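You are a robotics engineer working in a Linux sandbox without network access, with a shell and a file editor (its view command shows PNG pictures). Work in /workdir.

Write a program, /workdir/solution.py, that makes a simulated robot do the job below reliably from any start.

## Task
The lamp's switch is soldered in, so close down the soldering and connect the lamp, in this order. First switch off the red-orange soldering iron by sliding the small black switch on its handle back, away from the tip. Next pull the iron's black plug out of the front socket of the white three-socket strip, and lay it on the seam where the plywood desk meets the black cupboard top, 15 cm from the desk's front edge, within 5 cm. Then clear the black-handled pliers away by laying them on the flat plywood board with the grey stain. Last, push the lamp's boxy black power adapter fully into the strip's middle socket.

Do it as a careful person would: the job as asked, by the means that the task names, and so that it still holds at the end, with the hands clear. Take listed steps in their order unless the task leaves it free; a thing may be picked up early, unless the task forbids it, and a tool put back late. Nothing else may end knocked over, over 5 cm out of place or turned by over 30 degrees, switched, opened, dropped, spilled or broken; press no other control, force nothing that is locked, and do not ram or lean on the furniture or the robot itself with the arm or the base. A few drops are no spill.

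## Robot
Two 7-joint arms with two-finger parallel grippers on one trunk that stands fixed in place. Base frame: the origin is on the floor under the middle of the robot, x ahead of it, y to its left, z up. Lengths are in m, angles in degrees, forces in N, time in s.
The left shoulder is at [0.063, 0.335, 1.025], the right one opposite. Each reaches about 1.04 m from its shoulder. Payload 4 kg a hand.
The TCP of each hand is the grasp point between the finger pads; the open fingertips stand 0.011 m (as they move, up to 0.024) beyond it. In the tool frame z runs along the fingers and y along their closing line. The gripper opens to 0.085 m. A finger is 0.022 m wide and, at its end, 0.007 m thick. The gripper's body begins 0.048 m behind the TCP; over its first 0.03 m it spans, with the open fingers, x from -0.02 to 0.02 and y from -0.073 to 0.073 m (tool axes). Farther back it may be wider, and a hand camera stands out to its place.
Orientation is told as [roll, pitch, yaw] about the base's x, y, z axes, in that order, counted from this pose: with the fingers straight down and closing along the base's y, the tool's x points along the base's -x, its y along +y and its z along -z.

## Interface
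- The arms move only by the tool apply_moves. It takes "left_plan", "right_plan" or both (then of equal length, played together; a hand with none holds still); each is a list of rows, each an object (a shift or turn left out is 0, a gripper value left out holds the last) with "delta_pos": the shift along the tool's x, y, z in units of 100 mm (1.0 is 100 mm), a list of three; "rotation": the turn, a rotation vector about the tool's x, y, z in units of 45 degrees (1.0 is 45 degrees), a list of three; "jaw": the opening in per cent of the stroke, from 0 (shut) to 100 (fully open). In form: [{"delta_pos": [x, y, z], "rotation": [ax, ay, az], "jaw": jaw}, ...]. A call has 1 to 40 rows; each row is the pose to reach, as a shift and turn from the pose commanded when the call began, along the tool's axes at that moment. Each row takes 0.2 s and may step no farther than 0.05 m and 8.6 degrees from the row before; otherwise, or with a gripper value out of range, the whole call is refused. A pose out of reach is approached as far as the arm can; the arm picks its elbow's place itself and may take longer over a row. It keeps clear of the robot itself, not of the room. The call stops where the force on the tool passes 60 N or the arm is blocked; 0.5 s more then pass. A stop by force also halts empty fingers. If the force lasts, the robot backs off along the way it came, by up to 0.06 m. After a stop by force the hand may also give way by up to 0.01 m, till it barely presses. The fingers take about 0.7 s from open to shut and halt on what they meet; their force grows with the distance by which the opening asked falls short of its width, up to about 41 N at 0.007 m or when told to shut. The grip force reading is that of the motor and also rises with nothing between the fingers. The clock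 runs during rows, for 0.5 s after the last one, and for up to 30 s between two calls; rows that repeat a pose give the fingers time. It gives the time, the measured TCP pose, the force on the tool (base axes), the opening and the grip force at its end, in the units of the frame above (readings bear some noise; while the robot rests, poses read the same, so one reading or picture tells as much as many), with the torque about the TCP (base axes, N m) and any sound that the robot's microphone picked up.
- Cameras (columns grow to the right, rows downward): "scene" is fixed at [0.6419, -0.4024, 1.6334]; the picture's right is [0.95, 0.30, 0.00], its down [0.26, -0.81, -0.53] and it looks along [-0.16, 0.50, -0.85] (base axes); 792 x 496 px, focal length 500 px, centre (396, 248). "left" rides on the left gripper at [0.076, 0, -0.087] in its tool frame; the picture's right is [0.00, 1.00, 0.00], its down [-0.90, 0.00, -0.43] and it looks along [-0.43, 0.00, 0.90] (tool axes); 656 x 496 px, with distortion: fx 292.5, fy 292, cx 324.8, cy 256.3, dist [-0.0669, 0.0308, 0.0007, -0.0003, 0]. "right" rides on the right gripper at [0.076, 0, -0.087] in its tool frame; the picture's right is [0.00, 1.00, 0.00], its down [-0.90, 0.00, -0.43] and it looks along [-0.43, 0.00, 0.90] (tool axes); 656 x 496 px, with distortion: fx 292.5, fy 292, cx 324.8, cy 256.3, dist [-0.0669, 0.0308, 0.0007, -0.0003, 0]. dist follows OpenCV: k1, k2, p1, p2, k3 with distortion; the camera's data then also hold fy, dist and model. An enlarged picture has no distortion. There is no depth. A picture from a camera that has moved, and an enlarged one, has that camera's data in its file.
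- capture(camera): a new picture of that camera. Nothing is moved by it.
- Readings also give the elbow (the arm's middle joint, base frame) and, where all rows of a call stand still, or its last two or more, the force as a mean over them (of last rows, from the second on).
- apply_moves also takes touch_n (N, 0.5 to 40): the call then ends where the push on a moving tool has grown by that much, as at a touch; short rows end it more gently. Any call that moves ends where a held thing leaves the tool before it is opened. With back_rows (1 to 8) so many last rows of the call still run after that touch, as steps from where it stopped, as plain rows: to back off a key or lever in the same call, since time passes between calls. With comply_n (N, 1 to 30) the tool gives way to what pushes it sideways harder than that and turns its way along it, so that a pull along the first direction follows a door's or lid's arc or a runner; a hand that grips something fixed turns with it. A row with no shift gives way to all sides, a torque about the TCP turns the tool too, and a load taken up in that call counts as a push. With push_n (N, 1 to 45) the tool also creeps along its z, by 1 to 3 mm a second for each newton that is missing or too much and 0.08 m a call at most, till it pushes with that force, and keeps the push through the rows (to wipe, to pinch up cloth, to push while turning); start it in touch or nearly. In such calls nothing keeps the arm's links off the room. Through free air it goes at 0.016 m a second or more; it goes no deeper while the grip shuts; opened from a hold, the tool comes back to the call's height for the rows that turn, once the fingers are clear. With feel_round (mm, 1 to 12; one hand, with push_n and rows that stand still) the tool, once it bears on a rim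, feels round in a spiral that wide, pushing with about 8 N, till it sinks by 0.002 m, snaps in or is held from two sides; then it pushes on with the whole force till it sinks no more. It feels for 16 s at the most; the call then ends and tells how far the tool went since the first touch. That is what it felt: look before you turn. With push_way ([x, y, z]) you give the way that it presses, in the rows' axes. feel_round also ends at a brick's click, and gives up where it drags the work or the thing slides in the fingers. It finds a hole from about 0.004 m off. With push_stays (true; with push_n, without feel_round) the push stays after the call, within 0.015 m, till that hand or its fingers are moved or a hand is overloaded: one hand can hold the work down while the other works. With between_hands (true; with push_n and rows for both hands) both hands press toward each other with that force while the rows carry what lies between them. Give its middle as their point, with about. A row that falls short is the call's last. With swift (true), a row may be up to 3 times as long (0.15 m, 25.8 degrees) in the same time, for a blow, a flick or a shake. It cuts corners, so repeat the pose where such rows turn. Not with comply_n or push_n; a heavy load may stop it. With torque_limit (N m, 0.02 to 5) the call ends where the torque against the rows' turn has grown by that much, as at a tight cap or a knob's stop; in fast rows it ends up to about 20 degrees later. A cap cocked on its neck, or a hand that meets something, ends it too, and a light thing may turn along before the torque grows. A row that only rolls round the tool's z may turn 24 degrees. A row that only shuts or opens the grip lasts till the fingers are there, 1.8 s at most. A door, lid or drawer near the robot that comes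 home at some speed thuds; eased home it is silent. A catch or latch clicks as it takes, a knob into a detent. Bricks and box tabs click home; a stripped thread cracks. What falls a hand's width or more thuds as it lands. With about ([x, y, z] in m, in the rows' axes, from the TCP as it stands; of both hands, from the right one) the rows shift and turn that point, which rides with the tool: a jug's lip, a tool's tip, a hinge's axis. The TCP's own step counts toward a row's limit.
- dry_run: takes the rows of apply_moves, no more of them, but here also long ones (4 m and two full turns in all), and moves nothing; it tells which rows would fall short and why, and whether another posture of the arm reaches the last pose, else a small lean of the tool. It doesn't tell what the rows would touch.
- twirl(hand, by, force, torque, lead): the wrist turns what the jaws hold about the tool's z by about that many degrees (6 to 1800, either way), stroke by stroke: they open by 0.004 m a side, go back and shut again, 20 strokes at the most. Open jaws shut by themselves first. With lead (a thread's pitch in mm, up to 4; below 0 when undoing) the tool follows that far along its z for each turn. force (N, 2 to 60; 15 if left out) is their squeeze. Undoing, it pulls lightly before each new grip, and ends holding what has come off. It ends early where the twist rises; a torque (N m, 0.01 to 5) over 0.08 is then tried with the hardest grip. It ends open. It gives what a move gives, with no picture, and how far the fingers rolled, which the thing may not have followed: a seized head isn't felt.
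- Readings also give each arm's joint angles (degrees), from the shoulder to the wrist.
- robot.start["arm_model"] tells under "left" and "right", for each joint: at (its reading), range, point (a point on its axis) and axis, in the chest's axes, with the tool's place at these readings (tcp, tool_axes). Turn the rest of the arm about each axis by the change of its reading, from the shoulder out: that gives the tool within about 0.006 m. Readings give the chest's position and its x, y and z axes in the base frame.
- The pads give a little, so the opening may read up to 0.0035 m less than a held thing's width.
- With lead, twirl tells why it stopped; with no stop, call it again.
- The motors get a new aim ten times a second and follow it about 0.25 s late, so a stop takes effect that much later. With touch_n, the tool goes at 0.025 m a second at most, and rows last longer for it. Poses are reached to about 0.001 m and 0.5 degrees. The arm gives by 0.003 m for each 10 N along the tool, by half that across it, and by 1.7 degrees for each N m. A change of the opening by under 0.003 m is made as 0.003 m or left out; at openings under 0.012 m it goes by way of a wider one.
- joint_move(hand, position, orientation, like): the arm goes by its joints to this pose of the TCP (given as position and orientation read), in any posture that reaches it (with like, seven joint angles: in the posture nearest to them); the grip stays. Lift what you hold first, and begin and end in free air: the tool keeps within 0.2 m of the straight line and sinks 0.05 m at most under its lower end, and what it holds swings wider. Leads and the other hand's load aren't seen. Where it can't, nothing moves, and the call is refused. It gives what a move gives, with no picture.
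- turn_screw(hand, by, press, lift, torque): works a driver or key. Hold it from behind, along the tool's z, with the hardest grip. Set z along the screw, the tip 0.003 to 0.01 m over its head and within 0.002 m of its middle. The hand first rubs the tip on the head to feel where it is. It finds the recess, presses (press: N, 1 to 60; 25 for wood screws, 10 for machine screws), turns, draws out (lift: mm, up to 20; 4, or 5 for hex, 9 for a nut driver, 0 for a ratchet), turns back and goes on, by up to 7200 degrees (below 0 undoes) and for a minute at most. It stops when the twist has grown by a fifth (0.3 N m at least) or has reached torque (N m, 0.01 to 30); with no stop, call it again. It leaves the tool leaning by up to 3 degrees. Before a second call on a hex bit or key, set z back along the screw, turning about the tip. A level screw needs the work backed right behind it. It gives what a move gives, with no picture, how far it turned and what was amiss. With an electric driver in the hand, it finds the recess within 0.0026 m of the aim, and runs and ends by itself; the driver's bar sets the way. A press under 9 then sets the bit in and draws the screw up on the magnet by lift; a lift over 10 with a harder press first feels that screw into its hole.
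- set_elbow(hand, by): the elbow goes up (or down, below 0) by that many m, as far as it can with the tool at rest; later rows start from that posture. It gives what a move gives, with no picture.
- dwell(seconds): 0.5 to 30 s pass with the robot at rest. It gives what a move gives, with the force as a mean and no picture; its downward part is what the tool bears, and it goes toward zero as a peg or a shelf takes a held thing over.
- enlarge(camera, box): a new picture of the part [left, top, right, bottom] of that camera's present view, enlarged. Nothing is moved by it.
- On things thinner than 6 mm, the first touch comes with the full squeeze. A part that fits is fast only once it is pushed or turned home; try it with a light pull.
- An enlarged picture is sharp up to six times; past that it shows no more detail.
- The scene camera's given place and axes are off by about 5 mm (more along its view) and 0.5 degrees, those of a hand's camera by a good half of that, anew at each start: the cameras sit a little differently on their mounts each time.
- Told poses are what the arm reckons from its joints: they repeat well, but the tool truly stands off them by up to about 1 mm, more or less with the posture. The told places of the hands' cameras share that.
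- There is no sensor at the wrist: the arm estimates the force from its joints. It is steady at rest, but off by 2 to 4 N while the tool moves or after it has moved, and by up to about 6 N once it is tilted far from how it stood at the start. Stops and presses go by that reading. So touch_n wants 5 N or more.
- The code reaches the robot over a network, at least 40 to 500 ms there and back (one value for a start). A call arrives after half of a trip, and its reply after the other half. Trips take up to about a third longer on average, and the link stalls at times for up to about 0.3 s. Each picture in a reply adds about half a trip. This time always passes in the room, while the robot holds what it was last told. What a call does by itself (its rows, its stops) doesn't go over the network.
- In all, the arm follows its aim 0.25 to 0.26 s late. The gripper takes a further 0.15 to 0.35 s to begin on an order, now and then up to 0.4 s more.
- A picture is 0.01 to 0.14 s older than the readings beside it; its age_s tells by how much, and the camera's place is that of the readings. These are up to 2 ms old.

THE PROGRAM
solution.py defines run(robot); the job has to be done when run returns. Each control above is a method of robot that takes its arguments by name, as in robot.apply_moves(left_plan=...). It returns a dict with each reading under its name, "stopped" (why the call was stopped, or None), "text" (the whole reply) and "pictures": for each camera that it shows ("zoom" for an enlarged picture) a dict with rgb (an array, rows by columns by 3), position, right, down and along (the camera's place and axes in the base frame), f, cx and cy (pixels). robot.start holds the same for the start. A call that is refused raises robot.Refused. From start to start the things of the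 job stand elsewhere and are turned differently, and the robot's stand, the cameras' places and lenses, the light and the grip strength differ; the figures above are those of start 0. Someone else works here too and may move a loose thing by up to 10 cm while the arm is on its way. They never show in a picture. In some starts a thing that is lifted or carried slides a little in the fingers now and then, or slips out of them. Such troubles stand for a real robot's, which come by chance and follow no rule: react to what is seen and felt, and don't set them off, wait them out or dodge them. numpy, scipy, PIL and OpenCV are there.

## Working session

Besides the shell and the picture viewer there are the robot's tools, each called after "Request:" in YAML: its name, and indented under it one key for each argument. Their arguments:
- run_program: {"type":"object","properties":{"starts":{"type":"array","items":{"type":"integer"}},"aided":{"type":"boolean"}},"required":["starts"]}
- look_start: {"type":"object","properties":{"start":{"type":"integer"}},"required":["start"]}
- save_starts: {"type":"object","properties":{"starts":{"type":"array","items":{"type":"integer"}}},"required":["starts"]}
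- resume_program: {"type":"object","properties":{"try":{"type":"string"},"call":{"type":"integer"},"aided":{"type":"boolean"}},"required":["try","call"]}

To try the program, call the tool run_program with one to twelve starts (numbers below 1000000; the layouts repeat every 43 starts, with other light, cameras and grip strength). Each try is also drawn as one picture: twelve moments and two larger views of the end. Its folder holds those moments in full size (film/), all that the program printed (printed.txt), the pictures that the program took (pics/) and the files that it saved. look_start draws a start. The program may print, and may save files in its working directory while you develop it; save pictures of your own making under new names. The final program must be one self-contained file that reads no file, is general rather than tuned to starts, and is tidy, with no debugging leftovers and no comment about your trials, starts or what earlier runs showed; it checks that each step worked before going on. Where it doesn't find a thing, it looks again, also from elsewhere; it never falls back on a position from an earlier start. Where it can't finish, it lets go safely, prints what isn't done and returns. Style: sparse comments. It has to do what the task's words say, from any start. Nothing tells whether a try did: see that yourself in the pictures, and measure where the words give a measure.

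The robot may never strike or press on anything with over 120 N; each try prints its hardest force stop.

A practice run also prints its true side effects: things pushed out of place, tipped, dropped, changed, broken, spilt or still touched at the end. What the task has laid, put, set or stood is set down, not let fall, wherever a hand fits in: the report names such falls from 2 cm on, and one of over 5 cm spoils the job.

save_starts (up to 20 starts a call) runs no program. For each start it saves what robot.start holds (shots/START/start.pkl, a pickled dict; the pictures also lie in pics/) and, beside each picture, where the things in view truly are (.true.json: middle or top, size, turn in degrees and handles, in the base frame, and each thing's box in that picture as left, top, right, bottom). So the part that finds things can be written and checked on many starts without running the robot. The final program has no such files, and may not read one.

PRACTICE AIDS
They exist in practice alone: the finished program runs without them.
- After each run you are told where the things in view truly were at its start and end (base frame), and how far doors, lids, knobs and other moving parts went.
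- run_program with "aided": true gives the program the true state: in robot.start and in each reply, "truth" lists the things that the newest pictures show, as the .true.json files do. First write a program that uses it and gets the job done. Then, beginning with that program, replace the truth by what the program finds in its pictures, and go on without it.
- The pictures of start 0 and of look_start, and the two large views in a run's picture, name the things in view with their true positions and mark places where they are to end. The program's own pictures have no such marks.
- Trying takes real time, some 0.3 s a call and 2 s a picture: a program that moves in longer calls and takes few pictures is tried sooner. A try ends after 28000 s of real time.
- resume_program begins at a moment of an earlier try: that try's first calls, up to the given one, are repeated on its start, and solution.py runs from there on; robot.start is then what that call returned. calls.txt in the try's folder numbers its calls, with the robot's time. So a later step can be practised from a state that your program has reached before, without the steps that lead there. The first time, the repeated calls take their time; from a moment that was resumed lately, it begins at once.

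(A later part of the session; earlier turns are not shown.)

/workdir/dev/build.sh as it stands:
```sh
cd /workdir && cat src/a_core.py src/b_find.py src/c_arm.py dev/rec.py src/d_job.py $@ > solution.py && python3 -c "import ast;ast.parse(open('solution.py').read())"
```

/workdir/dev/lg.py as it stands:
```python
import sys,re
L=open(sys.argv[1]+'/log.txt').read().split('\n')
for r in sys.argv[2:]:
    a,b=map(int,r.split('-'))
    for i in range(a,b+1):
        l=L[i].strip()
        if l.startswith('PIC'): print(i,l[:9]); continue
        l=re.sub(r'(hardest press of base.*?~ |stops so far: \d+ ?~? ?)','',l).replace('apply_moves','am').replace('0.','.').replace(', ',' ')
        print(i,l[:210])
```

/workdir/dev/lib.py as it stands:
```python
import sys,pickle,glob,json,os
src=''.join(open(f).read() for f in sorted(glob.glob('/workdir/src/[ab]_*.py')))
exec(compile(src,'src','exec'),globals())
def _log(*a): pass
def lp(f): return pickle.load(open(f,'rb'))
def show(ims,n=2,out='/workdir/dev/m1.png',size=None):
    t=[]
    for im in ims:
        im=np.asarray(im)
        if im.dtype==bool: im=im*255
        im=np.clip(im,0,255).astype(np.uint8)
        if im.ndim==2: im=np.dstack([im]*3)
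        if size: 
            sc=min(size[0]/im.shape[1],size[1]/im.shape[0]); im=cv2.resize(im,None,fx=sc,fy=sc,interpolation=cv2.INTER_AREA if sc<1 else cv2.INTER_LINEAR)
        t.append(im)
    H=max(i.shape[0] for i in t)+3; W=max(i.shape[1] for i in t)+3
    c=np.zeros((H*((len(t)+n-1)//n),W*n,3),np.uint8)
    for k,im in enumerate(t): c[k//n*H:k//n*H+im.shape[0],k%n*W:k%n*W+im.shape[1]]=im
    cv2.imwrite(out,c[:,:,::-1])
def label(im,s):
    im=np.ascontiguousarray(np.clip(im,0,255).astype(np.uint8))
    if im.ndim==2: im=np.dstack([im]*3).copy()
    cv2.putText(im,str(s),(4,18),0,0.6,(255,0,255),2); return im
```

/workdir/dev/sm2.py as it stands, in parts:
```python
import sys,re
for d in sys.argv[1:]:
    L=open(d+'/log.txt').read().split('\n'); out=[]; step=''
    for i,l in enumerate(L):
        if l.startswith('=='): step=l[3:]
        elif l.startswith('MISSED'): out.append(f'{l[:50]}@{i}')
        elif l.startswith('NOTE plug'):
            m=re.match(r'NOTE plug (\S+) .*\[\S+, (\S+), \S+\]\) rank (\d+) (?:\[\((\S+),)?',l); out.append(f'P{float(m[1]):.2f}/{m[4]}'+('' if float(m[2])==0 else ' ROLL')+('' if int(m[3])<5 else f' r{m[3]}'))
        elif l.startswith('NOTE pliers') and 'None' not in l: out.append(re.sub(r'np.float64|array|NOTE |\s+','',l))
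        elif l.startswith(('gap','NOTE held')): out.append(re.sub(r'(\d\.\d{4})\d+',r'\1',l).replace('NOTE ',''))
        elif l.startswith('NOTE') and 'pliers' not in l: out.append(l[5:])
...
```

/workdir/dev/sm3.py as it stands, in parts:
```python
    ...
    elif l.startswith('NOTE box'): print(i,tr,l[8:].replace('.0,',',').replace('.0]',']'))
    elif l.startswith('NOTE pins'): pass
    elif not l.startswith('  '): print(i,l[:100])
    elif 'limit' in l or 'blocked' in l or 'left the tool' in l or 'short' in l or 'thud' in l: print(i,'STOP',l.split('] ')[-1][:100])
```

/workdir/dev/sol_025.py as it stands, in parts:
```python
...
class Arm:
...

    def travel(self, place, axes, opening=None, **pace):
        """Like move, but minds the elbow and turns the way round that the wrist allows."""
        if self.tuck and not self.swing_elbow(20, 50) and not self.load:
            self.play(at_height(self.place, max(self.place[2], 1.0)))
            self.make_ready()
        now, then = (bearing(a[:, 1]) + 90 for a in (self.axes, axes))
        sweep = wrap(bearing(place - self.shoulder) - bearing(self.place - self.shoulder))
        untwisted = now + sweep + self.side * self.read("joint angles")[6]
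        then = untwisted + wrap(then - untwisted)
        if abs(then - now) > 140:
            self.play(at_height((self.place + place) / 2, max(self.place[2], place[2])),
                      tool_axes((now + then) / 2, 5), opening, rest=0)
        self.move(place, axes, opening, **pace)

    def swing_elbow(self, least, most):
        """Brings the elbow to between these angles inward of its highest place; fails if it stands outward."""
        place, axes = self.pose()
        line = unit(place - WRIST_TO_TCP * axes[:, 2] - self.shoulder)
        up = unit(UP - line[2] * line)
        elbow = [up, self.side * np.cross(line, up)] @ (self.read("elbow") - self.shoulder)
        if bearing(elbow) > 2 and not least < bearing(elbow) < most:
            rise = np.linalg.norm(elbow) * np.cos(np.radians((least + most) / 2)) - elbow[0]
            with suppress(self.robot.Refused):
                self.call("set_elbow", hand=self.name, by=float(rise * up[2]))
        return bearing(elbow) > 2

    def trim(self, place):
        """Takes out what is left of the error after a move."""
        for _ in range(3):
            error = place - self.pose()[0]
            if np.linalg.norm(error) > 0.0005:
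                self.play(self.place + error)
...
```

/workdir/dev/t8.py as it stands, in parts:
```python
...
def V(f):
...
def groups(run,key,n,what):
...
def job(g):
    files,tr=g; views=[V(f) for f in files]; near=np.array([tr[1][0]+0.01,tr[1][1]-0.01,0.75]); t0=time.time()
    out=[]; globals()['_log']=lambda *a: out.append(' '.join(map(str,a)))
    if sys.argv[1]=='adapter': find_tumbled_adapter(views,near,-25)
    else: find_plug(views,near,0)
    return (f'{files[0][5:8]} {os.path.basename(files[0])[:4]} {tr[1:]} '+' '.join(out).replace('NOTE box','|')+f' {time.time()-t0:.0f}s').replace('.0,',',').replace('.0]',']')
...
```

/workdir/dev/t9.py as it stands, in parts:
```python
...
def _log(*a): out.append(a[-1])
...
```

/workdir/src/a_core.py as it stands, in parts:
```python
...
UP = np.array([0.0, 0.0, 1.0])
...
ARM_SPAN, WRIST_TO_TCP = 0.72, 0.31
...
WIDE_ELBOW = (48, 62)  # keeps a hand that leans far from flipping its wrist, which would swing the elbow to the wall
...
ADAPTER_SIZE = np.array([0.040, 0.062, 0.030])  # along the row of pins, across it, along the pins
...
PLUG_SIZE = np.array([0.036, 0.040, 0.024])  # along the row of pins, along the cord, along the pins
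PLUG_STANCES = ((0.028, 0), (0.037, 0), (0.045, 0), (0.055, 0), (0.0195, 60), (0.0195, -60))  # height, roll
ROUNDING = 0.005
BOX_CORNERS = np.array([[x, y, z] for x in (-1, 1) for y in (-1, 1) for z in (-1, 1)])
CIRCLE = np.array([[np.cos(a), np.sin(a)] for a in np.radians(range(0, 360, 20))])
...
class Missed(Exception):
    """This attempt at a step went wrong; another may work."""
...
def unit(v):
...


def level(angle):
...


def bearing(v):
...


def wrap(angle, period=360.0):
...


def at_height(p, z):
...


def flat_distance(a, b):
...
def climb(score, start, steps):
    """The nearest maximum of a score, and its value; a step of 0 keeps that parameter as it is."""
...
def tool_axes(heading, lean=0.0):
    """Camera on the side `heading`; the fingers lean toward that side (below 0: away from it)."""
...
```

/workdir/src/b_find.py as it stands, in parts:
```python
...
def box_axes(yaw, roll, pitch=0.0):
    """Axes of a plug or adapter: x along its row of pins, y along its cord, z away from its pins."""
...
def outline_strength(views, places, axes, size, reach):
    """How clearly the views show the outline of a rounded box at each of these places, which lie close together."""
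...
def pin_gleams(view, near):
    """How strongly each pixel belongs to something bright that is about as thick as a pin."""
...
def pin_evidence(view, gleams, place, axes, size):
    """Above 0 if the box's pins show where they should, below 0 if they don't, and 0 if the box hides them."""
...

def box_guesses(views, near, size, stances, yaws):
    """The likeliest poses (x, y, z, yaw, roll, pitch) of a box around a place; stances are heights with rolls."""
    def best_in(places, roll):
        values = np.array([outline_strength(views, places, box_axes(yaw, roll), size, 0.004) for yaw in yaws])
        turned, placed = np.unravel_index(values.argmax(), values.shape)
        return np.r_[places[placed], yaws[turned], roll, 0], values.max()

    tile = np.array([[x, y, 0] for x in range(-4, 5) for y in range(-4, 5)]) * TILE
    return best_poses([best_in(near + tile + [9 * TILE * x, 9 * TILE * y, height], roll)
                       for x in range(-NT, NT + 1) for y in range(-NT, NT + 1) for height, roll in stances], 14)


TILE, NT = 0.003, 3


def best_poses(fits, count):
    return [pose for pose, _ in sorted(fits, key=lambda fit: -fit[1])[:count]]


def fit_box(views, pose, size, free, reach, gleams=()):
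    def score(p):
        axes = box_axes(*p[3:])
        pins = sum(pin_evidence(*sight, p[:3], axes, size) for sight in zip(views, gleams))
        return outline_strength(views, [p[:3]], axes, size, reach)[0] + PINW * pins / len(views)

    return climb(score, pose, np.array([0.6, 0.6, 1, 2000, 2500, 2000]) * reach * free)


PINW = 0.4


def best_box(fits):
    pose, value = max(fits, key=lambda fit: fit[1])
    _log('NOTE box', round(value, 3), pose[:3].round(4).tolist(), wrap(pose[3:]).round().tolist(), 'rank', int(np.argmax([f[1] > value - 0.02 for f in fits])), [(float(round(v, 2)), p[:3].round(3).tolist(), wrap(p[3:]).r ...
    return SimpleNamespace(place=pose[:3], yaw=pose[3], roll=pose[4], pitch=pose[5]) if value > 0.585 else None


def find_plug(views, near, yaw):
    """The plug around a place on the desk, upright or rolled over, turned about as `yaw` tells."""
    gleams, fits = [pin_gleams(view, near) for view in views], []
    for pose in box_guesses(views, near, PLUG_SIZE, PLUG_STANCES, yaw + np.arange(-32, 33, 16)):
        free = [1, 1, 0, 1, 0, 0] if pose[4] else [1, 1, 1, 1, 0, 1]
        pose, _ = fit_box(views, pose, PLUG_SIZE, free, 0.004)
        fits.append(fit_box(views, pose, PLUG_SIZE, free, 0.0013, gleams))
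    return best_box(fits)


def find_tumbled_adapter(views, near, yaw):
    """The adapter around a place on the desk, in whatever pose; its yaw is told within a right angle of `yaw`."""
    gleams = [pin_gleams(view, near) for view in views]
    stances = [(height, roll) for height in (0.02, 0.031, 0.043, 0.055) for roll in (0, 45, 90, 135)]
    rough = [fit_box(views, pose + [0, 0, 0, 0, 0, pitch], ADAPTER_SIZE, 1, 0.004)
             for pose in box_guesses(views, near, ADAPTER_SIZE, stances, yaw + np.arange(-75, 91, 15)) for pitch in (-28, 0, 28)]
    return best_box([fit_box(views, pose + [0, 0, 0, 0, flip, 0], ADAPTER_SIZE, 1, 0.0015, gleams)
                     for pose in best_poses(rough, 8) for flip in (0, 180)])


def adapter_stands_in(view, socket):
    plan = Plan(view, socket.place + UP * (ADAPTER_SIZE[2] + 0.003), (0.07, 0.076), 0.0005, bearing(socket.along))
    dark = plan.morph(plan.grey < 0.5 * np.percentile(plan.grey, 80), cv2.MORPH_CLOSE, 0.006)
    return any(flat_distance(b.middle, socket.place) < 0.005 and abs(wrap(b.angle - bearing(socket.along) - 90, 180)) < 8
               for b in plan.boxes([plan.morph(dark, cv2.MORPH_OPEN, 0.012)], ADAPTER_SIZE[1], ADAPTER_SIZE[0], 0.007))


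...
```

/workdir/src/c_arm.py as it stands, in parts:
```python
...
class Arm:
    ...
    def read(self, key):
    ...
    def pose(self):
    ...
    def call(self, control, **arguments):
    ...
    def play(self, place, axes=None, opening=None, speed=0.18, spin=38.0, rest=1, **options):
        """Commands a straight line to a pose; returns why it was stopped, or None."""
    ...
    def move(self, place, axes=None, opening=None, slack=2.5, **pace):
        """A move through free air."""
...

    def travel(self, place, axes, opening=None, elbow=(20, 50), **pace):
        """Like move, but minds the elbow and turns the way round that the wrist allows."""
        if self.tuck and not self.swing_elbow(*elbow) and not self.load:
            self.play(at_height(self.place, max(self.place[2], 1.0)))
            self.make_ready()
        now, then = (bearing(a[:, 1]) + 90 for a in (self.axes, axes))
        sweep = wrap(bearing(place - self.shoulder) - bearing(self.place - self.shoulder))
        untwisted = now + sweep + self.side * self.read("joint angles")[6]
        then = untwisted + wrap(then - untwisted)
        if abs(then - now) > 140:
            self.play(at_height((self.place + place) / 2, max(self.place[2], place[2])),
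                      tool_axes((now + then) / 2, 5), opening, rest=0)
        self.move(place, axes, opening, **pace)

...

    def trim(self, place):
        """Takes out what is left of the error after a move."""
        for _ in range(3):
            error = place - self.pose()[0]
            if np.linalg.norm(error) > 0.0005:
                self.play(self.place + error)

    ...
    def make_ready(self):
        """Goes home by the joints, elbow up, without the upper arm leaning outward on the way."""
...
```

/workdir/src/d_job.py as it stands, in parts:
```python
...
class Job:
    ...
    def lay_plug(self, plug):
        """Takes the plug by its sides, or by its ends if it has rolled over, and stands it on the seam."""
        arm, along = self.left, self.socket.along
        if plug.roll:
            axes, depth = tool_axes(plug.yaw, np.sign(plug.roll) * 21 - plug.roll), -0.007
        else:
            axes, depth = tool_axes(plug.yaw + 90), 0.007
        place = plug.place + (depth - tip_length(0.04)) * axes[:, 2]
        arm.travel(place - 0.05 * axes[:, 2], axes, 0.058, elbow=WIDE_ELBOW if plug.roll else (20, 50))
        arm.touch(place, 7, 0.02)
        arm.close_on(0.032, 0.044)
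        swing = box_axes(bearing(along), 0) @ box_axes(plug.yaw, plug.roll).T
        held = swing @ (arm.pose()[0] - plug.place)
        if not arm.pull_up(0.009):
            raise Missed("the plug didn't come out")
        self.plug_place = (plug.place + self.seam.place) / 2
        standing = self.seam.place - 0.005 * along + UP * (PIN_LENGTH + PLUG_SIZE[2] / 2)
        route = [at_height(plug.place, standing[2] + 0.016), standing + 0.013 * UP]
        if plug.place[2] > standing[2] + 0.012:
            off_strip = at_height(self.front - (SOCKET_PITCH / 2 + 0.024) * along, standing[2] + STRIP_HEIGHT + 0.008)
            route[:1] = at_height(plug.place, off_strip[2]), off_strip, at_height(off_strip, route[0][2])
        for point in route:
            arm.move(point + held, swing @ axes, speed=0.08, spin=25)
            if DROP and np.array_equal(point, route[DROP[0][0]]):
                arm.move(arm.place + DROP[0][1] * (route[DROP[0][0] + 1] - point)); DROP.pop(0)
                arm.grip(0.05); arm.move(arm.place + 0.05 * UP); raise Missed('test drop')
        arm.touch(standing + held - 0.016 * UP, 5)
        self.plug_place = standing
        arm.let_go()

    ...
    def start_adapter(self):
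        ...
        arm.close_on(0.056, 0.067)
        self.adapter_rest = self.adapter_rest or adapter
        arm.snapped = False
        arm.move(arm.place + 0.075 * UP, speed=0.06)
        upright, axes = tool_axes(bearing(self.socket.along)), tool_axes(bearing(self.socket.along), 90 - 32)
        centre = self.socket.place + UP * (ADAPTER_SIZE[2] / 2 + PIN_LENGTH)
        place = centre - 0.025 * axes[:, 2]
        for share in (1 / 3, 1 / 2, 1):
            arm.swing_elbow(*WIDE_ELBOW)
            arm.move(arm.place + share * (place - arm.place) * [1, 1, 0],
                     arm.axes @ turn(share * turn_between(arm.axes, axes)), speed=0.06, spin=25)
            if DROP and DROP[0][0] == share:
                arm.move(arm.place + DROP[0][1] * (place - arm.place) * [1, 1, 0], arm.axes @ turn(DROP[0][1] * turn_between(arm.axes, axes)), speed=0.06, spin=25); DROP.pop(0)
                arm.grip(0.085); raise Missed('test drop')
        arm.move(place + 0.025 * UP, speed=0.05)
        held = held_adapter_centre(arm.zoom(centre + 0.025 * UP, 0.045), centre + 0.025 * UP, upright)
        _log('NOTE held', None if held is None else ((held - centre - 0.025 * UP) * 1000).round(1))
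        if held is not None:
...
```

```bash
cd /workdir && python3 - <<'E'
c=open('src/c_arm.py').read()
old=c[c.index('    def travel('):c.index('    def trim(')]
new='''    def travel(self, place, axes, opening=None, **pace):
        """Like move, but minds the arm's posture and turns the way round that the wrist allows."""
        outward = level(bearing(place - self.shoulder))
        elbow = WIDE_ELBOW if max(self.axes[:, 2] @ outward, axes[:, 2] @ outward) > 0.6 else (20, 50)
        flipped = self.read("joint angles")[5] < 0
        if (flipped or self.tuck and not self.swing_elbow(*elbow)) and not self.load:
            self.play(at_height(self.place, max(self.place[2], 1.0)))
            self.make_ready()
        now, then = (bearing(a[:, 1]) + 90 for a in (self.axes, axes))
        sweep = wrap(bearing(place - self.shoulder) - bearing(self.place - self.shoulder))
        untwisted = now + sweep + self.side * self.read("joint angles")[6]
        then = untwisted + wrap(then - untwisted)
        if abs(then - now) > 140:
            self.play(at_height((self.place + place) / 2, max(self.place[2], place[2])),
                      tool_axes((now + then) / 2, 5), opening, rest=0)
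        self.move(place, axes, opening, **pace)

    def swing_elbow(self, least, most):
        """Brings the elbow to between these angles inward of its highest place; tells whether it stands inward."""
        place, axes = self.pose()
        line = unit(place - WRIST_TO_TCP * axes[:, 2] - self.shoulder)
        up = unit(UP - line[2] * line)
        basis = np.array([up, self.side * np.cross(line, up)])
        elbow = basis @ (self.read("elbow") - self.shoulder)
        if bearing(elbow) > 2 and not least < bearing(elbow) < most:
            rise = np.linalg.norm(elbow) * np.cos(np.radians((least + most) / 2)) - elbow[0]
            with suppress(self.robot.Refused):
                self.call("set_elbow", hand=self.name, by=float(rise * up[2]))
        return bearing(basis @ (self.read("elbow") - self.shoulder)) > 2

'''
c=c.replace(old,new); open('src/c_arm.py','w').write(c)
d=open('src/d_job.py').read()
d=d.replace(", elbow=WIDE_ELBOW if plug.roll else (20, 50))",")")
d=d.replace("            arm.swing_elbow(*WIDE_ELBOW)\n","            if not arm.swing_elbow(*WIDE_ELBOW):\n                raise Missed(\"the elbow has swung toward the wall\")\n")
open('src/d_job.py','w').write(d)
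b=open('src/b_find.py').read()
b=b.replace("def best_box(fits):","def best_box(fits, least):").replace("if value > 0.585 else None","if value > least else None").replace("return best_box(fits)","return best_box(fits, 0.585)").replace("for flip in (0, 180)])","for flip in (0, 180)], 0.64)")
b=b.replace("for height, roll in stances], 14)","for height, roll in stances], NG)").replace("TILE, NT = 0.003, 3","TILE, NT, NG = 0.003, 3, 14")
open('src/b_find.py','w').write(b)
E
cat > dev/t11.py <<'E'
exec(open('/workdir/dev/t8.py').read().split("def job(")[0])
G=groups('runs/031_start114','NOTE box',4,'adapter')
for k,near in ((0,[0.545,0.322,0.75]),(1,[0.655,0.36,0.75])):
    views=[V(f) for f in G[k][0]]; near=np.array(near)
    if k==0: show([v.rgb for v in views],2,size=(500,380))
    NG=60
    stances = [(height, roll) for height in (0.02, 0.031, 0.043, 0.055) for roll in (0, 45, 90, 135)]
    t0=time.time(); g=box_guesses(views, near, ADAPTER_SIZE, stances, -25 + np.arange(-75, 91, 15)); print(time.time()-t0)
    print([i for i,p in enumerate(g) if flat_distance(p,[0.558,0.351])<0.015], [p[:2].round(2).tolist() for p in g[:14]])
E
python3 dev/t11.py; python3 dev/lg.py runs/031_start114 9-19 | cut -c1-60
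```

```text
25.188095808029175
[2, 10, 12, 29, 31, 49, 50, 53, 54, 57] [[0.64, 0.38], [0.58, 0.29], [0.56, 0.35], [0.58, 0.32], [0.54, 0.32], [0.58, 0.32], [0.57, 0.28], [0.58, 0.32], [0.58, 0.29], [0.58, 0.32], [0.56, 0.35], [0.59, 0.3], [0.56, 0.35], [0.64, 0.38]]
24.429136037826538
[] [[0.64, 0.38], [0.66, 0.38], [0.57, 0.32], [0.64, 0.38], [0.67, 0.38], [0.58, 0.32], [0.67, 0.34], [0.67, 0.38], [0.64, 0.38], [0.64, 0.38], [0.67, 0.38], [0.73, 0.38], [0.66, 0.34], [0.64, 0.34]]
9 set_elbow left [.5267 .3077 .8665] [-.1 -31.9 13.8] F [-2.
10 am left [.5926 .3262 .8672] [-9.0 -2.5 146.6] F [-.8 .1 -
11 am left [.6085 .3298 .8665] [-1.1 4.5 149.6] F [-1.6 .2 -
12 am left [.6086 .3297 .8666] [-1.1 4.5 149.6] F [-1.7 .4 -
13 MISSED test drop
14 am left [.6048 .3276 .8962] [-1.1 4.5 149.6] F [.1 1.3 -2
15 am left [.605 .3276 .9963] [-1.2 4.7 149.6] F [2.0 1.2 -.
16 am left [.4997 .3 1.0998] [.2 12.1 -179.9] F [1.8 .8 -1.0
17 am left [.7124 .2755 .9285] [.2 7.8 -89.8] F [-.6 1.0 -.1
18 PIC v001_
19 set_elbow left [.7122 .2754 .9279] [.1 7.8 -89.9] F [.4 -
```

View /workdir/dev/m1.png

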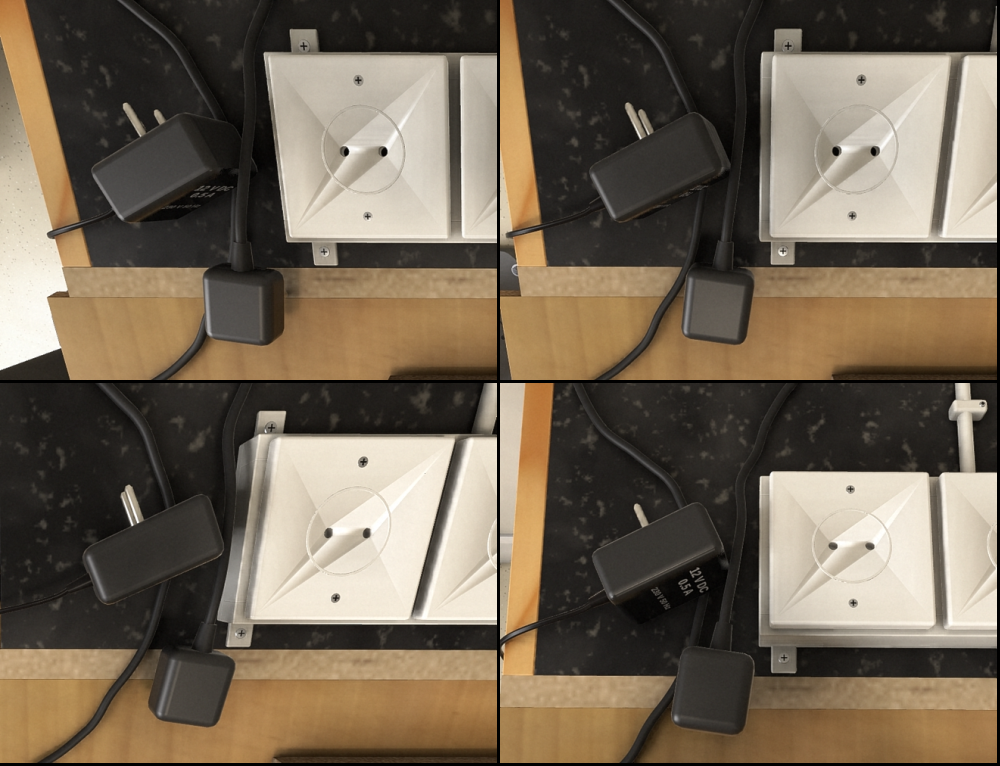

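```bash
cd /workdir && python3 - <<'E'
b=open('src/b_find.py').read()
old=b[b.index('def box_guesses('):b.index('def adapter_stands_in(')]
new='''def box_guesses(views, near, size, stances, yaws):
    """The likeliest poses (x, y, z, yaw, roll, pitch) of a box around a place; stances are heights with rolls."""
    def best_in(places, roll):
        values = np.array([outline_strength(views, places, box_axes(yaw, roll), size, 0.004) for yaw in yaws])
        turned, placed = np.unravel_index(values.argmax(), values.shape)
        return np.r_[places[placed], yaws[turned], roll, 0], values.max()

    tile = np.array([[x, y, 0] for x in range(-4, 5) for y in range(-4, 5)]) * 0.003
    guesses = [best_in(near + tile + [0.027 * x, 0.027 * y, height], roll)
               for x in range(-3, 4) for y in range(-3, 4) for height, roll in stances]
    return [pose for pose, _ in sorted(guesses, key=lambda guess: -guess[1])[:3 * len(stances)]]


def fit_box(views, pose, size, free, reach, gleams=()):
    """The nearest pose that fits the outline, and the pins if gleams are given; and how well it does."""
    def score(p):
        axes = box_axes(*p[3:])
        pins = sum(pin_evidence(*sight, p[:3], axes, size) for sight in zip(views, gleams))
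        return outline_strength(views, [p[:3]], axes, size, reach)[0] + 0.4 * pins / len(views)

    return climb(score, pose, np.array([0.6, 0.6, 1, 2000, 2500, 2000]) * reach * free)


def best_box(fits, least):
    pose, value = max(fits, key=lambda fit: fit[1])
    _log('NOTE box', round(value, 3), pose[:3].round(4).tolist(), wrap(pose[3:]).round().tolist(), 'rank', int(np.argmax([f[1] > value - 0.02 for f in fits])), [(float(round(v, 2)), p[:3].round(3).tolist(), wrap(p[3:]).round().tolist()) for p, v in sorted(fits, key=lambda f: -f[1]) if box_axes(*p[3:])[:, 2] @ box_axes(*pose[3:])[:, 2] < 0.9 or flat_distance(p, pose) > 0.012][:1])
    return SimpleNamespace(place=pose[:3], yaw=pose[3], roll=pose[4], pitch=pose[5]) if value > least else None


def find_plug(views, near, yaw):
    """The plug around a place on the desk, upright or rolled over, turned about as `yaw` tells."""
    gleams, fits = [pin_gleams(view, near) for view in views], []
    for pose in box_guesses(views, near, PLUG_SIZE, PLUG_STANCES, yaw + np.arange(-32, 33, 16)):
        free = [1, 1, 0, 1, 0, 0] if pose[4] else [1, 1, 1, 1, 0, 1]
        pose, _ = fit_box(views, pose, PLUG_SIZE, free, 0.004)
        fits.append(fit_box(views, pose, PLUG_SIZE, free, 0.0013, gleams))
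    return best_box(fits, 0.585)


def find_tumbled_adapter(views, near, yaw):
    """The adapter around a place on the desk, in whatever pose; its yaw is told within a right angle of `yaw`."""
    gleams, fits = [pin_gleams(view, near) for view in views], []
    for guess in box_guesses(views, near, ADAPTER_SIZE, ADAPTER_STANCES, yaw + np.arange(-75, 91, 15)):
        pose, _ = max((fit_box(views, guess + [0, 0, 0, 0, 0, pitch], ADAPTER_SIZE, 1, 0.004) for pitch in (-28, 0, 28)),
                      key=lambda fit: fit[1])
        fits += [fit_box(views, pose + [0, 0, 0, 0, flip, 0], ADAPTER_SIZE, 1, 0.0015, gleams) for flip in (0, 180)]
    return best_box(fits, 0.64)


'''
open('src/b_find.py','w').write(b.replace(old,new))
a=open('src/a_core.py').read()
a=a.replace('ROUNDING = 0.005\n','ADAPTER_STANCES = [(0.018 + lift, 0) for lift in (0, 0.012, 0.024, 0.04)] + [(0.024 + lift, roll) for lift in (0, 0.014, 0.029) for roll in (50, 90, 130)]\nROUNDING = 0.005\n')
open('src/a_core.py','w').write(a)
E
sed -i 's/near=np.array(\[tr\[1\]\[0\]+0.01,tr\[1\]\[1\]-0.01,0.75\])/near=np.array([tr[1][0]+0.047,tr[1][1]-0.028,0.75])/' dev/t8.py
time ONLY=0,2,4,6,9,12,16 python3 dev/t8.py adapter runs/031_start114
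```

```text
031 v001 ([0.555, 0.359, 0.773], 3, 88) | 0.755 [0.5578, 0.3518, 0.777] [-67, 90, 6] rank 0 [(0.53, [0.558, 0.352, 0.777], [-70, -86, 8])] 43s
031 v009 ([0.555, 0.359, 0.773], 3, 88) | 0.721 [0.5575, 0.3522, 0.7785] [-67, 101, 10] rank 0 [(0.6, [0.557, 0.352, 0.778], [-66, -79, 10])] 42s
031 v018 ([0.723, 0.345, 0.8], 90, 90) | 0.799 [0.7306, 0.3428, 0.8031] [-15, 90, 1] rank 10 [(0.62, [0.729, 0.343, 0.805], [-16, -82, -1])] 45s
031 v027 ([0.735, 0.355, 0.8], 88, 90) | 0.784 [0.741, 0.3522, 0.8044] [-18, 95, -4] rank 0 [(0.65, [0.741, 0.353, 0.804], [-19, -84, -3])] 44s
031 v039 ([0.525, 0.312, 0.774], 134, 180) | 0.798 [0.5246, 0.3122, 0.7686] [-46, 179, 1] rank 1 [(0.62, [0.525, 0.312, 0.768], [-45, -3, 1])] 44s
031 v051 ([0.526, 0.301, 0.77], -38, 90) | 0.83 [0.531, 0.2949, 0.773] [-51, 91, -3] rank 0 [(0.61, [0.531, 0.295, 0.773], [-51, -89, -3])] 44s
031 v067 ([0.504, 0.333, 0.77], -95, 90) | 0.782 [0.5095, 0.3277, 0.7741] [-46, 92, 1] rank 0 [(0.59, [0.512, 0.327, 0.771], [-45, 56, 4])] 45s
real	2m55.549s
user	5m4.381s
sys	0m0.111s
```

```bash
cd /workdir && sh dev/build.sh && cp solution.py dev/sol_032.py && mkdir -p dev/src_032 && cp src/*.py dev/src_032/ && python3 - <<'E'
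s=open('dev/sm2.py').read()
s=s.replace("""        elif l.startswith('NOTE plug'):
            m=re.match(r'NOTE plug (\\S+) .*\\[\\S+, (\\S+), \\S+\\]\\) rank (\\d+) (?:\\[\\((\\S+),)?',l); out.append(f'P{float(m[1]):.2f}/{m[4]}'+('' if float(m[2])==0 else ' ROLL')+('' if int(m[3])<5 else f' r{m[3]}'))
""","""        elif l.startswith('NOTE pins'): pass
        elif l.startswith('NOTE box'):
            m=re.match(r'NOTE box (\\S+) \\[.*?\\] \\[\\S+, (\\S+), \\S+\\] rank (\\d+) (?:\\[\\((\\S+),)?',l); out.append(f'P{float(m[1]):.2f}/{m[4]}'.replace('0.','.')+('' if float(m[2])==0 else f' ROLL{m[2]}')+('' if int(m[3])<7 else f' r{m[3]}'))
        elif 'joint_move' in l and i>10: out.append(f'JM@{i}')
""")
open('dev/sm2.py','w').write(s)
E
```

```text
(no output)
```

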